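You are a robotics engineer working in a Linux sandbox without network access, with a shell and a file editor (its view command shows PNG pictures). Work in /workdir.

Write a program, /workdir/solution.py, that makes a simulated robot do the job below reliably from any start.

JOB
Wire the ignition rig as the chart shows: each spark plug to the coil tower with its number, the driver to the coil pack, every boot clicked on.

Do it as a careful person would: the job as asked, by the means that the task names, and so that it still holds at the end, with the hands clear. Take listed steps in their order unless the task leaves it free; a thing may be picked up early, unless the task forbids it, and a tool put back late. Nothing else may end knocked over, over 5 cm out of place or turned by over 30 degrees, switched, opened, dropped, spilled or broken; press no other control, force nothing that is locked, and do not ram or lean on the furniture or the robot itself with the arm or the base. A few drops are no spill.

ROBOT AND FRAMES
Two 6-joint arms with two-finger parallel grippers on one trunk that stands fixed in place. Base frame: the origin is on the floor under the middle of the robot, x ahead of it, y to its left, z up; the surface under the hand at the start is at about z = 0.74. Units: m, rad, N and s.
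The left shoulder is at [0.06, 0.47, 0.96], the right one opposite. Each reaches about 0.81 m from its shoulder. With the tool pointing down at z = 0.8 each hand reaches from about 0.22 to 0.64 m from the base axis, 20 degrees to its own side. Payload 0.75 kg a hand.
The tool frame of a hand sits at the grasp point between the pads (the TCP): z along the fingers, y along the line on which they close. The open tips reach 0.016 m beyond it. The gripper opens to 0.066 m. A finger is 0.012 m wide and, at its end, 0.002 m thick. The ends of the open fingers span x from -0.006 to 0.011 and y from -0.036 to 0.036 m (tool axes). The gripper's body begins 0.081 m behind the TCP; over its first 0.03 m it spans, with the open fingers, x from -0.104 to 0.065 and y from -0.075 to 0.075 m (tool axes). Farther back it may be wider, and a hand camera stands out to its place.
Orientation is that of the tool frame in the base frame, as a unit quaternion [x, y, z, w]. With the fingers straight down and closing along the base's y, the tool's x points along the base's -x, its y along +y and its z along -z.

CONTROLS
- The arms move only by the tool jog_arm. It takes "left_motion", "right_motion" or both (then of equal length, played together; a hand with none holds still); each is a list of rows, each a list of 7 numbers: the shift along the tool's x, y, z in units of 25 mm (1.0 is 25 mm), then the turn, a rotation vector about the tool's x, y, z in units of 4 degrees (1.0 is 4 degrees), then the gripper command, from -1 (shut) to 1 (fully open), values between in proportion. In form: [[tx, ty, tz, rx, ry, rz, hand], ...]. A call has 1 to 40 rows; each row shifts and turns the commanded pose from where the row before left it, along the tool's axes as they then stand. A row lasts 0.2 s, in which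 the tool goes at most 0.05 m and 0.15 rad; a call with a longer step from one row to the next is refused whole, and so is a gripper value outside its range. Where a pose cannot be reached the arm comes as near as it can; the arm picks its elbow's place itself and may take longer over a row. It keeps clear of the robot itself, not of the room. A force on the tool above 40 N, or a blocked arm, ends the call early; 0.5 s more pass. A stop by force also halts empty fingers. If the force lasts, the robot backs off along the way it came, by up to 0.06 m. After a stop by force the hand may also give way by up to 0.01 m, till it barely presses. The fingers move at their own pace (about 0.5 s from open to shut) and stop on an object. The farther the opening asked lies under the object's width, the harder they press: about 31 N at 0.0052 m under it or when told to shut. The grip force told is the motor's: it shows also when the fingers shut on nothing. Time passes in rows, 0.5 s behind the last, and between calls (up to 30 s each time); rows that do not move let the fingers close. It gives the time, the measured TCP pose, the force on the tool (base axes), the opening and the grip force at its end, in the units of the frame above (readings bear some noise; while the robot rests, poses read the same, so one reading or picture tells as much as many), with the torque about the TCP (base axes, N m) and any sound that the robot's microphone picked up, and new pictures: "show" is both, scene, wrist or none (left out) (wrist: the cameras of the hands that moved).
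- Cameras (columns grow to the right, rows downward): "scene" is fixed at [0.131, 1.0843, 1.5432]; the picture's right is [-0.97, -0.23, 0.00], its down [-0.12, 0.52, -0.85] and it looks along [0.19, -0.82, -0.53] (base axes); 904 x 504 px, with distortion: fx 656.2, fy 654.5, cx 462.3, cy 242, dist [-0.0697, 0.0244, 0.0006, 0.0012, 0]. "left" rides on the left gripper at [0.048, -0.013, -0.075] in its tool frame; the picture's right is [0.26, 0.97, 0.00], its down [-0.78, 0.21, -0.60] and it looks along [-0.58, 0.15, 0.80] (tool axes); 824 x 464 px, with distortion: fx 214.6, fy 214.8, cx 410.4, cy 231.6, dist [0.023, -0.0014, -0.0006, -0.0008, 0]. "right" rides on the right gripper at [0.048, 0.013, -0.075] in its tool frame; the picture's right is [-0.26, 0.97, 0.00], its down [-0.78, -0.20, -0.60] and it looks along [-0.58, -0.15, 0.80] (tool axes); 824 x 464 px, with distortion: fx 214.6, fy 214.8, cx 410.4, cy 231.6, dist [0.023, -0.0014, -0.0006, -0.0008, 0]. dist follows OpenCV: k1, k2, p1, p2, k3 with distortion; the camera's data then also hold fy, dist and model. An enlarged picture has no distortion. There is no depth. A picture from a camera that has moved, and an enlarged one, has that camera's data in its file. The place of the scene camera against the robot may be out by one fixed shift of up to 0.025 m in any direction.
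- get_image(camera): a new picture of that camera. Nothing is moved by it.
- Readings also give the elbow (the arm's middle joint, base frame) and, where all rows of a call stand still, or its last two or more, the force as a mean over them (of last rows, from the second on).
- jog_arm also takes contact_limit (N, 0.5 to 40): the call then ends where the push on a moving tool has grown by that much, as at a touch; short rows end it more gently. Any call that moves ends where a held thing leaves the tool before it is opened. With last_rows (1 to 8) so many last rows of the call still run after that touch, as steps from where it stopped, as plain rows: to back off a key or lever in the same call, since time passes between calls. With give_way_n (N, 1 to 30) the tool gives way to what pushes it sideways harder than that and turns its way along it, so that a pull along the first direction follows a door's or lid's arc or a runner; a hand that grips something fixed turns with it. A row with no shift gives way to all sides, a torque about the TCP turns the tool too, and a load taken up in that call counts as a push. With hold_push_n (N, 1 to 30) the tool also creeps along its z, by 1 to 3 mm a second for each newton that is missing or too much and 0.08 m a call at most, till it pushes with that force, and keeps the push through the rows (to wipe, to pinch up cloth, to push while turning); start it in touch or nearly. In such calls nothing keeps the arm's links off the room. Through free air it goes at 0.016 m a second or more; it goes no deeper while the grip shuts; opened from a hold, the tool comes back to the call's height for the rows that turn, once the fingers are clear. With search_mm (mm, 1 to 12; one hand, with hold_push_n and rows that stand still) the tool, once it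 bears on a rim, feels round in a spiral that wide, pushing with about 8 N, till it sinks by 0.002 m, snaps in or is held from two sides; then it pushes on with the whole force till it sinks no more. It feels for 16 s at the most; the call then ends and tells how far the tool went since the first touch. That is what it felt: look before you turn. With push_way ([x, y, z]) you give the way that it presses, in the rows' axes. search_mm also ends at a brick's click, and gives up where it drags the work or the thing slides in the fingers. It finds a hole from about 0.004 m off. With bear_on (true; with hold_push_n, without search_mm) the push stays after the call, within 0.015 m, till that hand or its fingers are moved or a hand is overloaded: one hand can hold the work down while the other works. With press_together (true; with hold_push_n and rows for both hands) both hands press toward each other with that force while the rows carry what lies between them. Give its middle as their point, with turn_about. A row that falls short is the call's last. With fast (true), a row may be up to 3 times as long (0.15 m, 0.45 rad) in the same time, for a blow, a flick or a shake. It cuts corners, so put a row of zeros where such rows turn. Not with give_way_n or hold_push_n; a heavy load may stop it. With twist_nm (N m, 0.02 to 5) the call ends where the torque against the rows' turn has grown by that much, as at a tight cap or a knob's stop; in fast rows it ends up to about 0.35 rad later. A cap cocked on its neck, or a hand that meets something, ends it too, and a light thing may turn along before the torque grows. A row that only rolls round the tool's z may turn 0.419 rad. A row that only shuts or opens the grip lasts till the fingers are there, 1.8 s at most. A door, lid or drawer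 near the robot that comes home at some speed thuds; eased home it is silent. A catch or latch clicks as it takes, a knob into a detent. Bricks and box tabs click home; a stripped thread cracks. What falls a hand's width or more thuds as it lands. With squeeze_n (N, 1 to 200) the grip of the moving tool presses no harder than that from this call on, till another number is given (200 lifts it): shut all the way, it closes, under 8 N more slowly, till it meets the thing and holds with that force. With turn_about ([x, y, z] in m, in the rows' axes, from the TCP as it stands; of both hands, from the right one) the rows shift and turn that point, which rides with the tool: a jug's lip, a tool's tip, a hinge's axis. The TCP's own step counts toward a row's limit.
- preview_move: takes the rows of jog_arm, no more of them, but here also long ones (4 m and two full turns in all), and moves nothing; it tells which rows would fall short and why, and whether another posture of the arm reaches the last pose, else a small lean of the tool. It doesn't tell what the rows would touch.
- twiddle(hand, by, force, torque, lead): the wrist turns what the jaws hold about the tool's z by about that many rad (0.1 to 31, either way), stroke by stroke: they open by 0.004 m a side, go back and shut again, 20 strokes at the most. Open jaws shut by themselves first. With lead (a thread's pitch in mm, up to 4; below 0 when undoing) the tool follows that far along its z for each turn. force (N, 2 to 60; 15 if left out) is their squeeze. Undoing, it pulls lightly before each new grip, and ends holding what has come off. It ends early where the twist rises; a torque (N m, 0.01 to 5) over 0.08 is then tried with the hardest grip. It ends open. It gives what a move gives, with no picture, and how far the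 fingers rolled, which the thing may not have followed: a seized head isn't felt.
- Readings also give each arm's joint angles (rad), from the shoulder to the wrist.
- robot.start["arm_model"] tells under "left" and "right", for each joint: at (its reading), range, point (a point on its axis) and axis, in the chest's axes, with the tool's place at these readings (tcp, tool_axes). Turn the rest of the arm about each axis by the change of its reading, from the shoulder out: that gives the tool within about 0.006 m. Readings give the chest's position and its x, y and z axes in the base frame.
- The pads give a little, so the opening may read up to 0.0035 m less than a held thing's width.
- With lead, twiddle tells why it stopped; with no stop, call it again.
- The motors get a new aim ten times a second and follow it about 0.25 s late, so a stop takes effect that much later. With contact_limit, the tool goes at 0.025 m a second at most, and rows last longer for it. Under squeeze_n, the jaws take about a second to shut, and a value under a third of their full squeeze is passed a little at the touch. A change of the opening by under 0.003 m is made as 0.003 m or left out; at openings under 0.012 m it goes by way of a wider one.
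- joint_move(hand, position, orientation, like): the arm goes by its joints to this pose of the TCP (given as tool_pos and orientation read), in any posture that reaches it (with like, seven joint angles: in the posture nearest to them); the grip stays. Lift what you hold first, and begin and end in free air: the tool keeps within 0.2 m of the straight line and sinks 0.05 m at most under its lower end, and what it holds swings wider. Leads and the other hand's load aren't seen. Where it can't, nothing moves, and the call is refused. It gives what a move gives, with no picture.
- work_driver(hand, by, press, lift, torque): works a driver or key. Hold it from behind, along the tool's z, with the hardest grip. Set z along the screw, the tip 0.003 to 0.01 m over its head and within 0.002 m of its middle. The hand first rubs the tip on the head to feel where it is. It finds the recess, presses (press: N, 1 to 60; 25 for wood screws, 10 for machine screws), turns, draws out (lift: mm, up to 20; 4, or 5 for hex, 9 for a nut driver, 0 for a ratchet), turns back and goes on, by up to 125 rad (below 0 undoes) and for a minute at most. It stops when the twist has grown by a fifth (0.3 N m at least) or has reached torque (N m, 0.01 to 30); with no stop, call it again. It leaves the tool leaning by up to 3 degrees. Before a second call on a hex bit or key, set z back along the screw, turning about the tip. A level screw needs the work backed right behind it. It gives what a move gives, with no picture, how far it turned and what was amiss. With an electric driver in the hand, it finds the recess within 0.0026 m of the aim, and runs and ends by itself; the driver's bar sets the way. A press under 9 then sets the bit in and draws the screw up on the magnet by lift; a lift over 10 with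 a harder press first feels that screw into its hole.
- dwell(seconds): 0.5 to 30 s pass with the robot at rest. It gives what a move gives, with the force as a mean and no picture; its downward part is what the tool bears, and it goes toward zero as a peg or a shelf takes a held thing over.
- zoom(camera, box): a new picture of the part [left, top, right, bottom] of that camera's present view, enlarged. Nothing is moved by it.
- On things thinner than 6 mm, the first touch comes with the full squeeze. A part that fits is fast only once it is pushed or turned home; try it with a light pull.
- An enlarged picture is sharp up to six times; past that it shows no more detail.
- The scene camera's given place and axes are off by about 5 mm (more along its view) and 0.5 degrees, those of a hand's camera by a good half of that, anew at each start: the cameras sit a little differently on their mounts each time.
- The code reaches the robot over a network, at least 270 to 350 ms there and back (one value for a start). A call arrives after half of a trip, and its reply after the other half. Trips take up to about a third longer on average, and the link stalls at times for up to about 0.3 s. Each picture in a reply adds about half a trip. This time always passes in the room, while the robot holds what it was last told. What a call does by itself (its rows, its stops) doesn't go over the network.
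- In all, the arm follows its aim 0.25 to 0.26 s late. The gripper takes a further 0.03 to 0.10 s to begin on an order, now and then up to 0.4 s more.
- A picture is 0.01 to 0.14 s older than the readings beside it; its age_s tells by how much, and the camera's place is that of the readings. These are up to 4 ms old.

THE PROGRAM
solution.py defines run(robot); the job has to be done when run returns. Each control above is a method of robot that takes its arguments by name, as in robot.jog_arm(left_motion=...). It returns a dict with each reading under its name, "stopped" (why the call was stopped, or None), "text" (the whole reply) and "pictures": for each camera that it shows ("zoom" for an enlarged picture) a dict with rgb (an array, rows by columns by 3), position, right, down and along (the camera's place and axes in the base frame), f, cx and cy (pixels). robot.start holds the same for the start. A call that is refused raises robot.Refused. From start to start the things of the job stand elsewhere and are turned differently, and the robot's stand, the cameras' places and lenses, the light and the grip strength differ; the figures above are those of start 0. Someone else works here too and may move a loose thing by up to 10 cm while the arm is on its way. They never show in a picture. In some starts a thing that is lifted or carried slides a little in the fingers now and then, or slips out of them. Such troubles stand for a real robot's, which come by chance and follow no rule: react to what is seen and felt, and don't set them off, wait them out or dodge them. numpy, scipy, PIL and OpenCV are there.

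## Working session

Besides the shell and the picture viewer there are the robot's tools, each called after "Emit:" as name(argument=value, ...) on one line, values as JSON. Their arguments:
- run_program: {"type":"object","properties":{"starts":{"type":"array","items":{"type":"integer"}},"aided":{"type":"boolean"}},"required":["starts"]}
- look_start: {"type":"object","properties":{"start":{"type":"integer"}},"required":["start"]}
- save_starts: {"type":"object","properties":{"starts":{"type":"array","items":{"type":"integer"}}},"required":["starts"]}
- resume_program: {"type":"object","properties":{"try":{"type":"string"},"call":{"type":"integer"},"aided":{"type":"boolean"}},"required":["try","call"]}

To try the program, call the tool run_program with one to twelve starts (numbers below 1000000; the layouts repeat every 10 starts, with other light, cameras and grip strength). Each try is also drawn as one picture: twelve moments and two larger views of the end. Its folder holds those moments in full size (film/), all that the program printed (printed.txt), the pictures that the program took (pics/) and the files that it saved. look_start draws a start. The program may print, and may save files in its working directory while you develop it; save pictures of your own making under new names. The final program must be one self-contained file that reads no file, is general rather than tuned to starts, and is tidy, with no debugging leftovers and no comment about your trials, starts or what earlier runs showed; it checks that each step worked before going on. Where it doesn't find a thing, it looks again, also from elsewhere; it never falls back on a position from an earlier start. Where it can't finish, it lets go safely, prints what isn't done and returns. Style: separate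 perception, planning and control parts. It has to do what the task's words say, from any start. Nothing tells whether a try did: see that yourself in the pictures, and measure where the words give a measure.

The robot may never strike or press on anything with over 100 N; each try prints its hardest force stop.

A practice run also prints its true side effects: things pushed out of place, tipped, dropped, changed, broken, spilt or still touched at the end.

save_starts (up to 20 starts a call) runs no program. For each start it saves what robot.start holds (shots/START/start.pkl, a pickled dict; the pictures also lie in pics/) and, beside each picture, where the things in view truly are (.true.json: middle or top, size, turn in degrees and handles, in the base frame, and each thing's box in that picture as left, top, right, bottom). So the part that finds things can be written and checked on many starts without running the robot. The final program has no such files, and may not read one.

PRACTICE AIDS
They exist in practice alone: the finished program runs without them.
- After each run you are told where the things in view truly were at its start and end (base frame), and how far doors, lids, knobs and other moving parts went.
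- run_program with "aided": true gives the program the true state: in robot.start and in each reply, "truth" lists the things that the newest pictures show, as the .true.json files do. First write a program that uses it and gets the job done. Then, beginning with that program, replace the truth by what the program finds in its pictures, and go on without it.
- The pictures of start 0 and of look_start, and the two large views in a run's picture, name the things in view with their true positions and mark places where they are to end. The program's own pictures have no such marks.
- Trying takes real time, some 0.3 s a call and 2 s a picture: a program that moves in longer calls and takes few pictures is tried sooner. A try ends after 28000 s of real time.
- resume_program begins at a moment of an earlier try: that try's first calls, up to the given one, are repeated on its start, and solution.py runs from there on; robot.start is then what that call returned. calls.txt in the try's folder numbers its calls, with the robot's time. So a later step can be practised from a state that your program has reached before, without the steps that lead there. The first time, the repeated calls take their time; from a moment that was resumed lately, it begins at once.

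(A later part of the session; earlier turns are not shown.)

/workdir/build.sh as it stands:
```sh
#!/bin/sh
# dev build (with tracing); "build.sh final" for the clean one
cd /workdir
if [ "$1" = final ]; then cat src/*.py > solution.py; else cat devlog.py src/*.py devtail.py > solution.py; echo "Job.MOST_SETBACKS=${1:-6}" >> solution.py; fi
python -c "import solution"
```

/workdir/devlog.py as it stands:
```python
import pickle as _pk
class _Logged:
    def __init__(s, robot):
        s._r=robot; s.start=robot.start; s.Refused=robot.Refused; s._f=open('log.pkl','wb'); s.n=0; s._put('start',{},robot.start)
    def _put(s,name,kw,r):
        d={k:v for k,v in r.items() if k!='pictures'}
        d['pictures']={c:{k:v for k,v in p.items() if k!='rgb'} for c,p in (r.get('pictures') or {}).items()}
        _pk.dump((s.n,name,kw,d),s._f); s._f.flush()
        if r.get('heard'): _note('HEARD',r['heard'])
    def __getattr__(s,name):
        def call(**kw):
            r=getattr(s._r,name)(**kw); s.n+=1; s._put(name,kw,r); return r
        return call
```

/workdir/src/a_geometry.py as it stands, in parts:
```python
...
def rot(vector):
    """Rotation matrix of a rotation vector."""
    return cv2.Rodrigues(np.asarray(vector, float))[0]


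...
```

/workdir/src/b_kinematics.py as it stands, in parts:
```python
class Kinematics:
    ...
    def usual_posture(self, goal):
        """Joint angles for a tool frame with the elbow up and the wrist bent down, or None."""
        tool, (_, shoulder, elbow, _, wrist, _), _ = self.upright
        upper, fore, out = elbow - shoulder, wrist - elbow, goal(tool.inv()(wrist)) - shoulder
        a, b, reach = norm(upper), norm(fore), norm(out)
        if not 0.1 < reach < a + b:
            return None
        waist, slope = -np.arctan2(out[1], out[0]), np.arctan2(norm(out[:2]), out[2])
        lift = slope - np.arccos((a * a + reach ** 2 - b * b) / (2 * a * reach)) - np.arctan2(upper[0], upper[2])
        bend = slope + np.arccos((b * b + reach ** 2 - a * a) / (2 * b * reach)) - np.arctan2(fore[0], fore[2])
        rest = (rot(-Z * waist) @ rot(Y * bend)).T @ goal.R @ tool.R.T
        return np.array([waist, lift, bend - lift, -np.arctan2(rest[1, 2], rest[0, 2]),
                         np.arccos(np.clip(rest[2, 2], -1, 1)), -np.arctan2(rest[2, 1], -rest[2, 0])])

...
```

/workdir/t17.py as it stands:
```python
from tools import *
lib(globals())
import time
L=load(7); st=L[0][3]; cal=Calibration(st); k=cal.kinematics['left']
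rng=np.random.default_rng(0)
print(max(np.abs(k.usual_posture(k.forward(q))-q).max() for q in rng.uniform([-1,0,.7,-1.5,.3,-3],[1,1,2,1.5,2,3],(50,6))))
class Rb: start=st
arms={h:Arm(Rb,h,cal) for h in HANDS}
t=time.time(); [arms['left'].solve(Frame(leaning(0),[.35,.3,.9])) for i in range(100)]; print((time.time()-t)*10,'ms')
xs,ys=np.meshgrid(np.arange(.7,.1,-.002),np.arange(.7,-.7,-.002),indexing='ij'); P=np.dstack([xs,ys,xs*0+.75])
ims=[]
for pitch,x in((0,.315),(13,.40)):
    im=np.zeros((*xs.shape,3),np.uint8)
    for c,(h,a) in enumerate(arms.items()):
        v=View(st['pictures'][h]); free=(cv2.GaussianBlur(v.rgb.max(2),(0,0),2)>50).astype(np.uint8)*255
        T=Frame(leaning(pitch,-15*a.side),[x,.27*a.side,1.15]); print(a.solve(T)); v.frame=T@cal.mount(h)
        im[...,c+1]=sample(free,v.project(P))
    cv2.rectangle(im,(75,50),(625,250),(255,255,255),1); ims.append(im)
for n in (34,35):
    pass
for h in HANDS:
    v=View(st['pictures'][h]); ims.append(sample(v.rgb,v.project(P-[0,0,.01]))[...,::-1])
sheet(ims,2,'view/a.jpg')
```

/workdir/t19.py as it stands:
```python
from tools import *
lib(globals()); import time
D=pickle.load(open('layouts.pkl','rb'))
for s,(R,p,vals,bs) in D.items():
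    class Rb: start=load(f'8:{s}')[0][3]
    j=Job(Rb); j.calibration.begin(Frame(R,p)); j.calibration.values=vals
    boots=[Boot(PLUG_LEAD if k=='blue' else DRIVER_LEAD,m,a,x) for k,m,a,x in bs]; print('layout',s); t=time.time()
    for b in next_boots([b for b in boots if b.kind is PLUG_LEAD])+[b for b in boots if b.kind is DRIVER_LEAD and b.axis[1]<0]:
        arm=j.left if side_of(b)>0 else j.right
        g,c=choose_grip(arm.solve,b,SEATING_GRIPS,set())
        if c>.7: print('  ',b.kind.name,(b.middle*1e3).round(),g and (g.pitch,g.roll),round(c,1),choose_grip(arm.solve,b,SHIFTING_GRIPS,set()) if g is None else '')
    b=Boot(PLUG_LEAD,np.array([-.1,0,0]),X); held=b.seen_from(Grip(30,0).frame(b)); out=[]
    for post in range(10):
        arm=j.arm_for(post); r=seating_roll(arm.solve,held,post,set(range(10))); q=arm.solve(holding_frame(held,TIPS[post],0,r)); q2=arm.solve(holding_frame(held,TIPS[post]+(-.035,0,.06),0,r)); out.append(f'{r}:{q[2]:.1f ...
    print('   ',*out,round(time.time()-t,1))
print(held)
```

```bash
cd /workdir && python - <<'E'
import re
p='src/b_kinematics.py'; s=open(p).read()
s=s.replace("tool, (_, shoulder, elbow, _, wrist, _), _ = self.upright","tool, (_, shoulder, elbow, _, wrist, _), axes = self.upright")
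s=s.replace("waist, slope = -np.arctan2(out[1], out[0])","waist, slope = np.arctan2(out[1], out[0])")
s=s.replace("rest = (rot(-Z * waist)","rest = (rot(Z * waist)")
s=s.replace("""        return np.array([waist, lift, bend - lift, -np.arctan2(rest[1, 2], rest[0, 2]),
                         np.arccos(np.clip(rest[2, 2], -1, 1)), -np.arctan2(rest[2, 1], -rest[2, 0])])""",
"""        senses = np.sign(axes @ (Y + Z))
        return senses * [waist, lift, bend - lift, np.arctan2(rest[1, 2], rest[0, 2]),
                         np.arccos(np.clip(rest[2, 2], -1, 1)), np.arctan2(rest[2, 1], -rest[2, 0])]""")
open(p,'w').write(s)
E
sed -i "s/k=cal.kinematics\['left'\]/k=cal.kinematics['right']/" t17.py && python t17.py && python t19.py
```

```text
0.0006396907069352586
0.6693434715270996 ms
[ 0.66 -0.08  1.35  0.    1.86  0.4 ]
[ 0.67 -0.07  1.35  0.    1.86  0.4 ]
[ 0.57  0.01  1.27 -0.07  1.64  0.29]
[ 0.57  0.02  1.27 -0.07  1.64  0.29]
layout 0
    15:2.0,0.6 10:1.8,0.7 5:1.6,0.7 -5:1.5,0.6 0:1.0,1.0 0:1.3,0.8 0:1.5,0.7 0:1.6,0.6 -10:1.7,0.7 -20:2.0,0.7 0.5
layout 1
    20:2.0,0.6 15:1.9,0.7 10:1.8,0.7 5:1.6,0.7 5:0.8,1.0 0:1.0,0.9 0:1.2,0.8 0:1.4,0.7 -5:1.6,0.7 -15:1.9,0.7 0.5
layout 3
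    25:2.0,0.7 15:1.9,0.6 10:1.8,0.7 5:1.6,0.7 5:0.8,1.0 0:1.0,0.9 0:1.2,0.8 0:1.4,0.7 -5:1.6,0.7 -15:1.9,0.6 0.5
layout 4
   yellow [   6. -278.  -39.] (24, 22) 1.0 
    25:1.8,0.7 15:1.8,0.6 10:1.6,0.7 0:1.5,0.6 30:1.0,0.5 25:1.1,0.5 0:0.9,1.0 5:1.2,0.7 5:1.4,0.6 -10:1.7,0.7 0.5
layout 5
   blue [-235. -173.  -41.] (30, -15) 0.9 
    25:2.0,0.7 15:1.9,0.6 10:1.8,0.7 5:1.6,0.7 25:1.1,0.5 0:0.9,1.0 0:1.2,0.9 5:1.5,0.7 -5:1.5,0.8 -15:1.8,0.7 0.5
layout 6
   yellow [ -23. -345.  -39.] None inf (Grip(pitch=0, roll=-12, turn=180, behind_mouth=0.0165, aside=0), np.float64(0.19143414640996237))
    25:1.9,0.7 20:1.7,0.7 10:1.6,0.7 5:1.4,0.7 25:1.0,0.5 5:0.8,0.9 0:1.0,0.9 5:1.3,0.6 0:1.4,0.6 -15:1.7,0.7 0.6
layout 7
   blue [ -10. -134.  -41.] None inf (Grip(pitch=0, roll=-12, turn=180, behind_mouth=0.056, aside=0), np.float64(1.3942691905235103))
    10:1.7,0.7 5:1.5,0.7 -5:1.4,0.7 -15:1.2,0.6 0:1.1,0.9 0:1.3,0.8 0:1.5,0.7 0:1.6,0.6 -10:1.7,0.7 -25:1.9,0.7 0.9
layout 8
   blue [-57. 144. -41.] (24, -15) 1.1 
   blue [ -13. -213.  -41.] None inf (Grip(pitch=0, roll=-12, turn=180, behind_mouth=0.0165, aside=0), np.float64(0.763192073513302))
    15:1.9,0.7 10:1.7,0.7 0:1.5,0.7 -10:1.4,0.6 0:1.3,0.7 0:1.5,0.6 0:1.7,0.5 0:1.8,0.5 -10:1.9,0.6 -25:2.1,0.6 0.7
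layout 9
    25:2.0,0.7 15:1.9,0.6 10:1.8,0.7 5:1.6,0.7 10:0.8,0.9 0:0.9,1.0 0:1.2,0.9 5:1.5,0.7 -5:1.5,0.8 -15:1.9,0.7 0.5
Boot(kind=LeadKind(name='blue', channel=2, wire_radius=0.0033, wire_length=0.5, profile=((-0.0458, 0.0043), (-0.0406, 0.005), (-0.033, 0.00925), (0.0, 0.00925))), mouth=array([-0.01,  0.  ,  0.02]), axis=array([-0.87,  0.  ,  0.5 ]), match=1.0)
```

```bash
cd /workdir && ./build.sh 3
```

```text
(no output)
```

Emit:
run_program(starts=[21], aided=true)

```text
start 21: the program ran to its end; ended at 878 s after 625 calls; force stops 0; side effects: none; picture: runs/009_start21/film.png
truly, at the start (base frame, m): blue lead middle [0.27, 0.099, 0.745]; blue lead boot middle [0.282, 0.372, 0.749], turned -2.0 degrees; blue lead boot middle [0.258, -0.173, 0.749], turned 177.0 degrees; blue lead middle [0.302, -0.012, 0.745]; blue lead boot middle [0.327, 0.26, 0.749], turned -6.0 degrees; blue lead boot middle [0.276, -0.284, 0.749], turned 175.0 degrees; blue lead middle [0.378, 0.135, 0.745]; blue lead boot middle [0.414, 0.406, 0.749], turned -10.0 degrees; blue lead boot middle [0.353, -0.137, 0.749], turned 173.0 degrees; blue lead middle [0.394, -0.022, 0.745]; blue lead boot middle [0.436, 0.247, 0.749], turned -12.0 degrees; blue lead boot middle [0.369, -0.294, 0.749], turned 175.0 degrees; yellow lead middle [0.467, -0.155, 0.746]; yellow lead boot middle [0.464, 0.008, 0.751], turned -179.0 degrees; yellow lead boot middle [0.47, -0.318, 0.751], turned -179.0 degrees
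truly, at the end (base frame, m): blue lead middle [0.365, 0.197, 0.773]; blue lead boot middle [0.487, 0.35, 0.792], turned 89.0 degrees; blue lead boot middle [0.486, 0.041, 0.79], turned -142.0 degrees; blue lead middle [0.355, 0.083, 0.769]; blue lead boot middle [0.486, 0.21, 0.792], turned 80.0 degrees; blue lead boot middle [0.487, -0.044, 0.791], turned -95.0 degrees; blue lead middle [0.381, 0.097, 0.765]; blue lead boot middle [0.487, 0.28, 0.792], turned 88.0 degrees; blue lead boot middle [0.487, -0.086, 0.792], turned -115.0 degrees; blue lead middle [0.352, 0.068, 0.763]; blue lead boot middle [0.487, 0.141, 0.792], turned 77.0 degrees; blue lead boot middle [0.486, -0.003, 0.791], turned -98.0 degrees; yellow lead middle [0.402, -0.199, 0.78]; yellow lead boot middle [0.486, -0.134, 0.792], turned 77.0 degrees; yellow lead boot middle [0.486, -0.26, 0.792], turned -113.0 degrees
Trying again: the boot slipped in the right hand.
The rig is wired: all ten boots clicked on and were seen to sit home.
```

View /workdir/runs/009_start21/film.png

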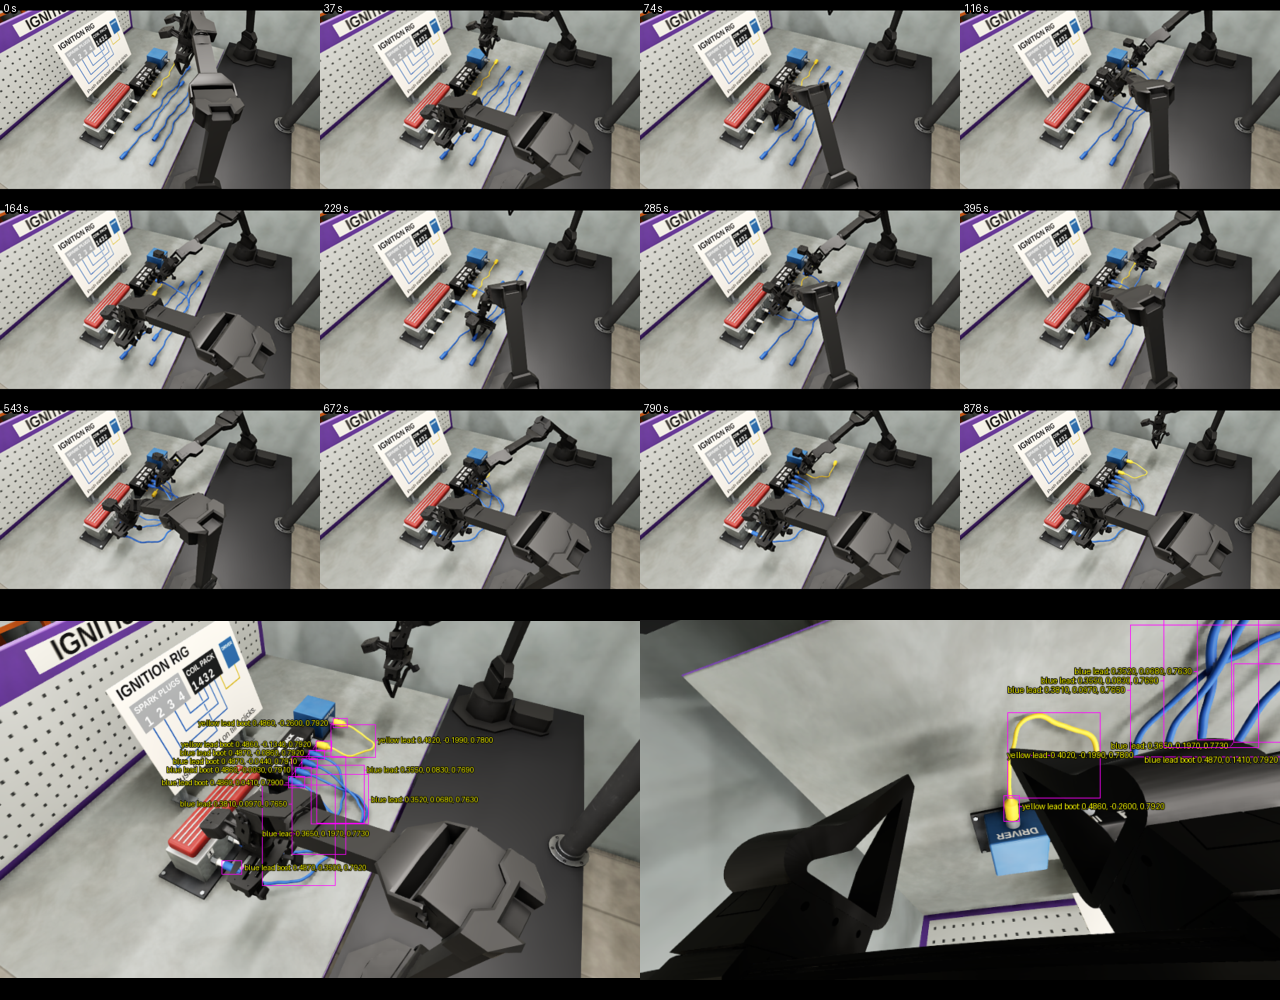

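```bash
cd /workdir && grep -v '~' runs/009_start21/trace.txt | grep -v '^     ' | cut -c1-170 | head -150
```

```text
3  sight_rig -> True  1
6  sight_rig -> True [-0.1 -0.  -0.   0.3 -0.7  0.1] 2
8  sight_rig -> True [-0.3 -0.1 -0.3 -0.5 -1.4  0.4] 3
10  sight_rig -> True [ 0.1  0.1  0.3 -0.3  1.6 -0.3] 4
12  sight_rig -> True [ 0.4 -0.   0.6  1.7  4.1  0.2] 5
14  sight_rig -> True [-0.3  0.  -0.3  0.5 -3.7  0.1] 6
18  sight_rig -> True [ 0.6  0.2  0.3 -0.5  2.9 -0.3] 7
20  sight_rig -> True [-0.5  0.2 -0.3 -1.4 -1.6 -1.5] 8
22  sight_rig -> True [ 0.3 -0.3  0.3  1.   3.1  2.2] 9
24  sight_rig -> True [ 0.3  0.4  0.3 -2.   1.9 -0.7] 10
26  sight_rig -> True [-0.4  0.6 -0.2 -1.  -1.3 -0.4] 11
27  begin_plug_lead [[0 4] [1 7] [2 6] [3 5]]
33   survey -> 
33   take left <b [-53.6 230.2 -40.8] [13 56  0] 0.92>
33    grasp left <b [-53.6 230.2 -40.8] [13 56  0] 0.92> .. [] 0.0220
33     choose_grip -> [G(30,0,0.0,16,0) 0.0000]
35     look_at_boot -> [<b [-53.5 229.4 -41.7] [12 56 -1] 0.97> ]
35     choose_grip -> [G(30,0,0.0,16,0) 0.0000]
38     look_at_boot -> [<b [-53.6 229.3 -42.1] [12 56  0] 0.97> ]
43    grasp -> True
44    feel_and_see_held -> True <b [-15.6   0.6  18.8] [-50   1  29] 0.86> w=0.0179
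44   take_other_end left
48    survey -> 
53    survey -> 
53    follower [<b [-143.3 -199.3  -40.8] [ -6 -57   0] 0.99> <b [-125.7 -355.9  -40.8] [ -4 -57   0] 0.95> <b [-236.4 -236.1  -40.8] [ -2 -57   0] 0.94> <b [-219.4 -346.
53    follower -> <b [-123.9 -321.6  -40.8] [ -5 -57   0] 0.81>
53    take right <b [-123.9 -321.6  -40.8] [ -5 -57   0] 0.81>
53     grasp right <b [-123.9 -321.6  -40.8] [ -5 -57   0] 0.81> .. [] 0.0220
53      choose_grip -> [G(30,0,0.0,16,0) 0.0000]
55      look_at_boot -> [<b [-124.  -323.9  -40.9] [ -5 -57  -1] 0.89> ]
55      choose_grip -> [G(30,0,0.0,16,0) 0.0000]
58      look_at_boot -> [<b [-124.1 -323.7  -40.8] [ -5 -57  -1] 0.89> ]
62     grasp -> True
63     feel_and_see_held -> True <b [-15.3   0.7  20.3] [-50   1  27] 0.86> w=0.0179
63   next_pair -> [3 5]
63   carry 3 5
66   seat left 3
66    seating_roll -> 5
68    feel_and_see_held -> True <b [-16.4   0.5  16.5] [-53   1  22] 0.84> w=0.0177
72    sight_rig -> True [  1.5   0.5  -1.2  -1.2 -10.3  -1.1] 11
73    feel_and_see_held -> True <b [-16.6   0.5  16.6] [-53   0  22] 0.83> w=0.0177
98     HEARD snap
99    PUSH 3 click steps 20 depth 17.8 push 17 reading 37 off 1.5 q [ 0.7  0.7  1.4 -0.4  0.9  1. ]
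102    see_post left 3
103     sight_rig -> True [ 0.5 -0.  -0.4  2.6 -5.7  2.3] 11
104    see_post -> <b [15.2 99.9  0.9] [57  0  1] 0.98>
106  finish_lead 5 3
106   seat right 5
106    seating_roll -> 15
108    feel_and_see_held -> True <b [-14.8   0.6  19.1] [-50   0  28] 0.83> w=0.0179
112    sight_rig -> True [-1.5  0.4 -0.1 -0.6  1.5  0.5] 11
113    feel_and_see_held -> True <b [-15.8   0.5  20.3] [-51   0  27] 0.76> w=0.0179
132     HEARD snap
133    PUSH 5 click steps 14 depth 15.2 push 16 reading 33 off 1.6 q [ 0.9  0.9  1.2 -0.4  0.6  1.3]
136    see_post right 5
137     sight_rig -> True [-0.1  0.  -0.3 -0.3 -1.8 -1.2] 12
138    see_post -> <b [ 14.1 -42.3   1.8] [57  0  4] 1.00>
140  begin_plug_lead [[0 4] [1 7] [2 6]]
146   survey -> 
146   take left <b [-164.7  242.9  -40.8] [ 6 57  0] 0.89>
146    grasp left <b [-164.7  242.9  -40.8] [ 6 57  0] 0.89> .. [] 0.0220
146     choose_grip -> [G(30,0,0.0,16,0) 0.0000]
148     look_at_boot -> [<b [-164.4  243.   -41. ] [ 5 57  0] 0.96> ]
148     choose_grip -> [G(30,0,0.0,16,0) 0.0000]
151     look_at_boot -> [<b [-164.4  242.2  -41.1] [ 5 57 -1] 0.98> ]
155    grasp -> True
156    feel_and_see_held -> True <b [-13.9   0.2  18.3] [-50   0  29] 0.87> w=0.0179
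156   take_other_end left
160    survey -> 
165    survey -> 
165    follower [<b [-143.  -198.9  -40.8] [ -6 -57   0] 0.98> <b [-236.3 -235.8  -40.8] [ -3 -57   0] 0.95> <b [-219.3 -346.8  -40.8] [ -5 -57   0] 0.93>] [<b [-143.2 -1
165    follower -> <b [-215.9 -312.3  -40.8] [ -5 -57   0] 0.80>
165    take right <b [-215.9 -312.3  -40.8] [ -5 -57   0] 0.80>
165     grasp right <b [-215.9 -312.3  -40.8] [ -5 -57   0] 0.80> .. [] 0.0220
165      choose_grip -> [G(30,-8,0.0,16,0) 0.1281]
167      look_at_boot -> [<b [-215.9 -313.6  -40.8] [ -6 -57  -2] 0.89> ]
167      choose_grip -> [G(30,-8,0.0,16,0) 0.1281]
170      look_at_boot -> [<b [-216.4 -314.4  -40.8] [ -5 -57  -1] 0.87> ]
175     grasp -> True
176     feel_and_see_held -> True <b [-14.8   0.9  21.4] [-51   2  27] 0.77> w=0.0177
176   next_pair -> [2 6]
176   carry 2 6
179   seat left 2
179    seating_roll -> 10
181    feel_and_see_held -> True <b [-13.9   0.4  18.2] [-50   0  29] 0.87> w=0.0179
185    sight_rig -> True [ 2.2  0.2 -0.6  0.4 -4.1  1.5] 12
186    feel_and_see_held -> True <b [-14.2   0.4  18.5] [-50   0  29] 0.83> w=0.0179
207     HEARD snap
208    PUSH 2 click steps 16 depth 17.1 push 21 reading 33 off 1.1 q [ 0.7  0.6  1.7 -0.7  0.7  1.2]
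211    see_post left 2
212     sight_rig -> True [ 0.2 -0.  -0.2  0.6 -6.8  1.9] 12
213    see_post -> <b [ 13.8 169.7   0.8] [57  0  0] 0.97>
215  finish_lead 6 2
215   seat right 6
215    seating_roll -> 10
217    feel_and_see_held -> True <b [-14.6   0.5  19.4] [-51   0  26] 0.78> w=0.0172
221    sight_rig -> True [ 0.1  0.7 -0.   1.8  0.2 -3.7] 13
222    feel_and_see_held -> True <b [-15.2   0.4  20.1] [-51   0  26] 0.77> w=0.0172
239     HEARD snap
240    PUSH 6 click steps 12 depth 16.6 push 16 reading 34 off 1.0 q [ 0.9  0.8  1.3 -0.4  0.6  1.2]
243    see_post right 6
244     sight_rig -> True [-0.2  0.  -0.2 -1.2 -0.6  0.2] 14
245    see_post -> <b [ 14.4 -84.1   1.7] [57  0  2] 0.99>
247  begin_plug_lead [[0 4] [1 7]]
253   survey -> 
253   take right <b [-143.  -199.5  -40.8] [ -6 -57   0] 0.98>
253    grasp right <b [-143.  -199.5  -40.8] [ -6 -57   0] 0.98> .. [] 0.0220
253     choose_grip -> [G(30,0,0.0,16,0) 0.1649]
255     look_at_boot -> [<b [-142.6 -201.9  -41.4] [ -6 -57  -2] 0.89> ]
255     choose_grip -> [G(30,0,0.0,16,0) 0.1200]
258     look_at_boot -> [<b [-142.8 -201.9  -41.8] [ -6 -57  -1] 0.89> ]
262    grasp -> True
263    feel_and_see_held -> True <b [-15.    0.7  20. ] [-51   1  27] 0.87> w=0.0179
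263   take_other_end right
267    survey -> 
272    survey -> 
272    follower [<b [-210.2  356.   -40.8] [ 3 57  0] 0.98> <b [-75.5 387.8 -40.8] [11 56  0] 0.98>] [<b [-83.6 353.2 -40.8] [ 8 57  0] 0.98> <b [-210.5  356.1  -40.8] [ 
272    follower -> <b [-83.6 353.2 -40.8] [ 8 57  0] 0.98>
272    take left <b [-83.6 353.2 -40.8] [ 8 57  0] 0.98>
272     grasp left <b [-83.6 353.2 -40.8] [ 8 57  0] 0.98> .. [] 0.0220
272      choose_grip -> [G(30,0,0.0,16,0) 0.0000]
274      look_at_boot -> [<b [-83.4 351.9 -41.7] [ 7 57  0] 0.97> ]
274      choose_grip -> [G(30,0,0.0,16,0) 0.0000]
277      look_at_boot -> [<b [-83.6 351.3 -41.8] [ 7 57 -1] 0.98> ]
281     grasp -> True
282     feel_and_see_held -> True <b [-14.6   0.3  18.3] [-50   0  28] 0.87> w=0.0179
282   next_pair -> [1 7]
282   carry 1 7
285   seat left 1
285    seating_roll -> 15
287    feel_and_see_held -> True <b [-14.6   0.5  18.2] [-50   1  28] 0.85> w=0.0179
291    sight_rig -> True [ 1.1  0.2 -0.2  3.3 -7.6  3.7] 14
292    feel_and_see_held -> True <b [-14.9   0.5  18.5] [-50   0  28] 0.86> w=0.0179
313     HEARD snap
314    PUSH 1 click steps 16 depth 17.4 push 18 reading 33 off 0.9 q [ 0.6  0.5  1.9 -0.8  0.7  1.2]
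317    see_post left 1
318     sight_rig -> True [ 0.3  0.2 -0.1  2.6 -7.8  0.8] 14
319    see_post -> <b [ 15.4 239.7   0.7] [57  0  0] 0.98>
321  finish_lead 7 1
321   seat right 7
321    seating_roll -> 0
323    feel_and_see_held -> True <b [-14.7   0.4  18.2] [-51   0  26] 0.87> w=0.0179
327    sight_rig -> True [-0.8  0.5 -0.2 -4.4 -1.9  3.4] 14
328    feel_and_see_held -> True <b [-15.4   0.4  18.9] [-52   0  25] 0.79> w=0.0179
346     HEARD snap
347    PUSH 7 click steps 13 depth 15.6 push 15 reading 31 off 1.1 q [ 0.8  0.8  1.3 -0.5  0.8  1.2]
350    see_post right 7
351     sight_rig -> True [-0.3  0.3  0.  -1.  -0.6  0.2] 15
352    see_post -> <b [  14.5 -125.7    1.7] [57 -1  0] 0.99>
354  begin_plug_lead [[0 4]]
```

```bash
cd /workdir && grep -v '~' runs/009_start21/trace.txt | grep -v '^     ' | cut -c1-150 | tail -n +151 | grep -v 'choose_grip\|look_at_boot\|sight_rig\|survey'; ls runs/009_start21; du -sh runs/009_start21; df -h /workdir | tail -1; stat -c '%y %n' runs/009_start21/* | head
```

```text
360   take right <b [-236.5 -236.1  -40.8] [ -3 -57   0] 0.95>
360    grasp right <b [-236.5 -236.1  -40.8] [ -3 -57   0] 0.95> .. [] 0.0220
370    grasp -> True
371    feel_and_see_held -> True <b [-16.7   0.5  22.5] [-51   0  27] 0.80> w=0.0177
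371   take_other_end right
380    follower [<b [-210.4  356.   -40.8] [ 3 57  0] 0.98>] [<b [-212.6  321.9  -40.8] [ 2 57  0] 0.95>] <b [-234.2 -275.3  -27.5] [ -2 -57   2] 0.80
380    follower -> <b [-212.6  321.9  -40.8] [ 2 57  0] 0.95>
380    take left <b [-212.6  321.9  -40.8] [ 2 57  0] 0.95>
380     grasp left <b [-212.6  321.9  -40.8] [ 2 57  0] 0.95> .. [] 0.0220
389     grasp -> True
390     feel_and_see_held -> True <b [-14.    0.2  19.1] [-50   0  29] 0.87> w=0.0179
390   next_pair -> [0 4]
390   carry 0 4
393   seat left 0
393    seating_roll -> 20
395    feel_and_see_held -> True <b [-14.9   0.5  17.6] [-52   1  23] 0.83> w=0.0179
400    feel_and_see_held -> True <b [-15.2   0.5  17.7] [-53   1  23] 0.87> w=0.0179
420     HEARD snap
421    PUSH 0 click steps 15 depth 17.5 push 16 reading 34 off 1.1 q [ 0.4  0.5  1.9 -0.7  0.7  1. ]
424    see_post left 0
426    see_post -> <b [ 15.8 309.8   0.5] [57  1 -1] 0.98>
428  finish_lead 4 0
428   seat right 4
428    seating_roll -> 10
430    feel_and_see_held -> True <b [-17.4   0.4  16.1] [-56  -1  13] 0.79> w=0.0169
430    FAILED the boot slipped in the right hand
430  recover
434   feel_and_see_held -> True <b [-17.4   0.4  16.1] [-56  -1  13] 0.82> w=0.0169
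434   put_away right
434    lay_down right [<b [-114.8 -156.5  -40.8] [  1 -57   0] 1.00> <b [ -99.3 -156.5  -40.8] [  3 -57   0] 1.00> <b [ -83.7 -156.5  -40.8] [  4 -57 
439    lay_down -> <b [-114.8 -156.5  -40.8] [  1 -57   0] 1.00>
440  finish_lead 4 0
446   newcomer [] [<b [-108.1 -150.5  -40.8] [  9 -57   0] 0.93> <b [ 38.7 -68.7 -40.8] [57  6  0] 0.61>]
446   newcomer -> <b [-108.1 -150.5  -40.8] [  9 -57   0] 0.93>
447   take right <b [-108.1 -150.5  -40.8] [  9 -57   0] 0.93>
447    grasp right <b [-108.1 -150.5  -40.8] [  9 -57   0] 0.93> .. [] 0.0220
456    grasp -> True
457    feel_and_see_held -> True <b [-15.5   1.1  19.4] [-50   2  28] 0.76> w=0.0179
457   seat right 4
457    seating_roll -> 10
460    feel_and_see_held -> True <b [-14.9   1.   18.4] [-50   1  28] 0.86> w=0.0179
465    feel_and_see_held -> True <b [-15.5   0.9  19.1] [-50   1  28] 0.69> w=0.0179
485     HEARD snap
486    PUSH 4 click steps 15 depth 15.8 push 15 reading 35 off 1.4 q [ 1.   1.1  0.8 -0.4  0.9  1.3]
489    see_post right 4
491    see_post -> <b [13.9 -0.3  1.9] [57 -3  5] 1.00>
493  begin_driver_lead
500   draw_driver_lead <y [ -24.  -381.1  -38.7] [  2 -57   0] 0.96> 0.3500
500    grasp right <y [ -24.  -381.1  -38.7] [  2 -57   0] 0.96> .. []
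510    grasp -> True
510    lay_down right ..
515    lay_down -> <y [ -71.5 -546.4  -38.7] [ -5 -57   0] 1.00>
515  begin_driver_lead
522   take right <y [ -36.2 -173.9  -38.7] [ 7 57  0] 0.98>
522    grasp right <y [ -36.2 -173.9  -38.7] [ 7 57  0] 0.98> .. [] 0.0220
532    grasp -> True
533    feel_and_see_held -> True <y [-12.8   0.4  19.2] [-49   0  29] 0.78> w=0.0216
533   seat right 8
533    seating_roll -> -5
536    feel_and_see_held -> True <y [-12.7   0.7  18.9] [-50   0  29] 0.81> w=0.0216
541    feel_and_see_held -> True <y [-13.    0.6  19.1] [-50   0  29] 0.79> w=0.0216
560     HEARD snap
561    PUSH 8 click steps 14 depth 16.5 push 17 reading 31 off 1.9 q [ 0.8  0.7  1.5 -0.7  0.7  1.3]
564    see_post right 8
566    see_post -> <y [  14.8 -173.8    0.8] [57  0  0] 0.93>
568  finish_lead 9 8
574   newcomer [] [<y [-146.5 -423.5  -38.7] [  7 -57   0] 0.88>]
574   newcomer -> <y [-146.5 -423.5  -38.7] [  7 -57   0] 0.88>
575   take right <y [-146.5 -423.5  -38.7] [  7 -57   0] 0.88>
575    grasp right <y [-146.5 -423.5  -38.7] [  7 -57   0] 0.88> .. [] 0.0220
584    grasp -> True
585    feel_and_see_held -> True <y [-15.5   0.6  19.1] [-50   0  29] 0.79> w=0.0208
585   seat right 9
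585    seating_roll -> -15
588    feel_and_see_held -> True <y [-15.2   0.4  19. ] [-49   0  30] 0.75> w=0.0208
593    feel_and_see_held -> True <y [-15.4   0.4  18.9] [-49   0  29] 0.79> w=0.0208
609     HEARD snap
610    PUSH 9 click steps 11 depth 15.8 push 15 reading 26 off 1.2 q [ 0.7  0.5  1.8 -0.9  0.7  1.4]
613    see_post right 9
615    see_post -> <y [  15.  -299.7    0.5] [57  0  0] 0.90>
calls.txt
film
film.png
frames.pkl
log.pkl
pics
printed.txt
solution.py
trace.txt
72M	runs/009_start21
/dev/vda        252G  2.0G   80G   3% /
1970-01-01 00:00:00.000000000 +0000 runs/009_start21/calls.txt
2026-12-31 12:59:12.360283483 +0000 runs/009_start21/film
1970-01-01 00:00:00.000000000 +0000 runs/009_start21/film.png
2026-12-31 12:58:49.652282397 +0000 runs/009_start21/frames.pkl
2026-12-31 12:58:53.576919519 +0000 runs/009_start21/log.pkl
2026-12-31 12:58:49.639510762 +0000 runs/009_start21/pics
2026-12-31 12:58:50.032282415 +0000 runs/009_start21/printed.txt
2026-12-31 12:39:17.621432642 +0000 runs/009_start21/solution.py
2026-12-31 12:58:50.028282415 +0000 runs/009_start21/trace.txt
```

```bash
cd /workdir && ./build.sh 6
```

```text
(no output)
```

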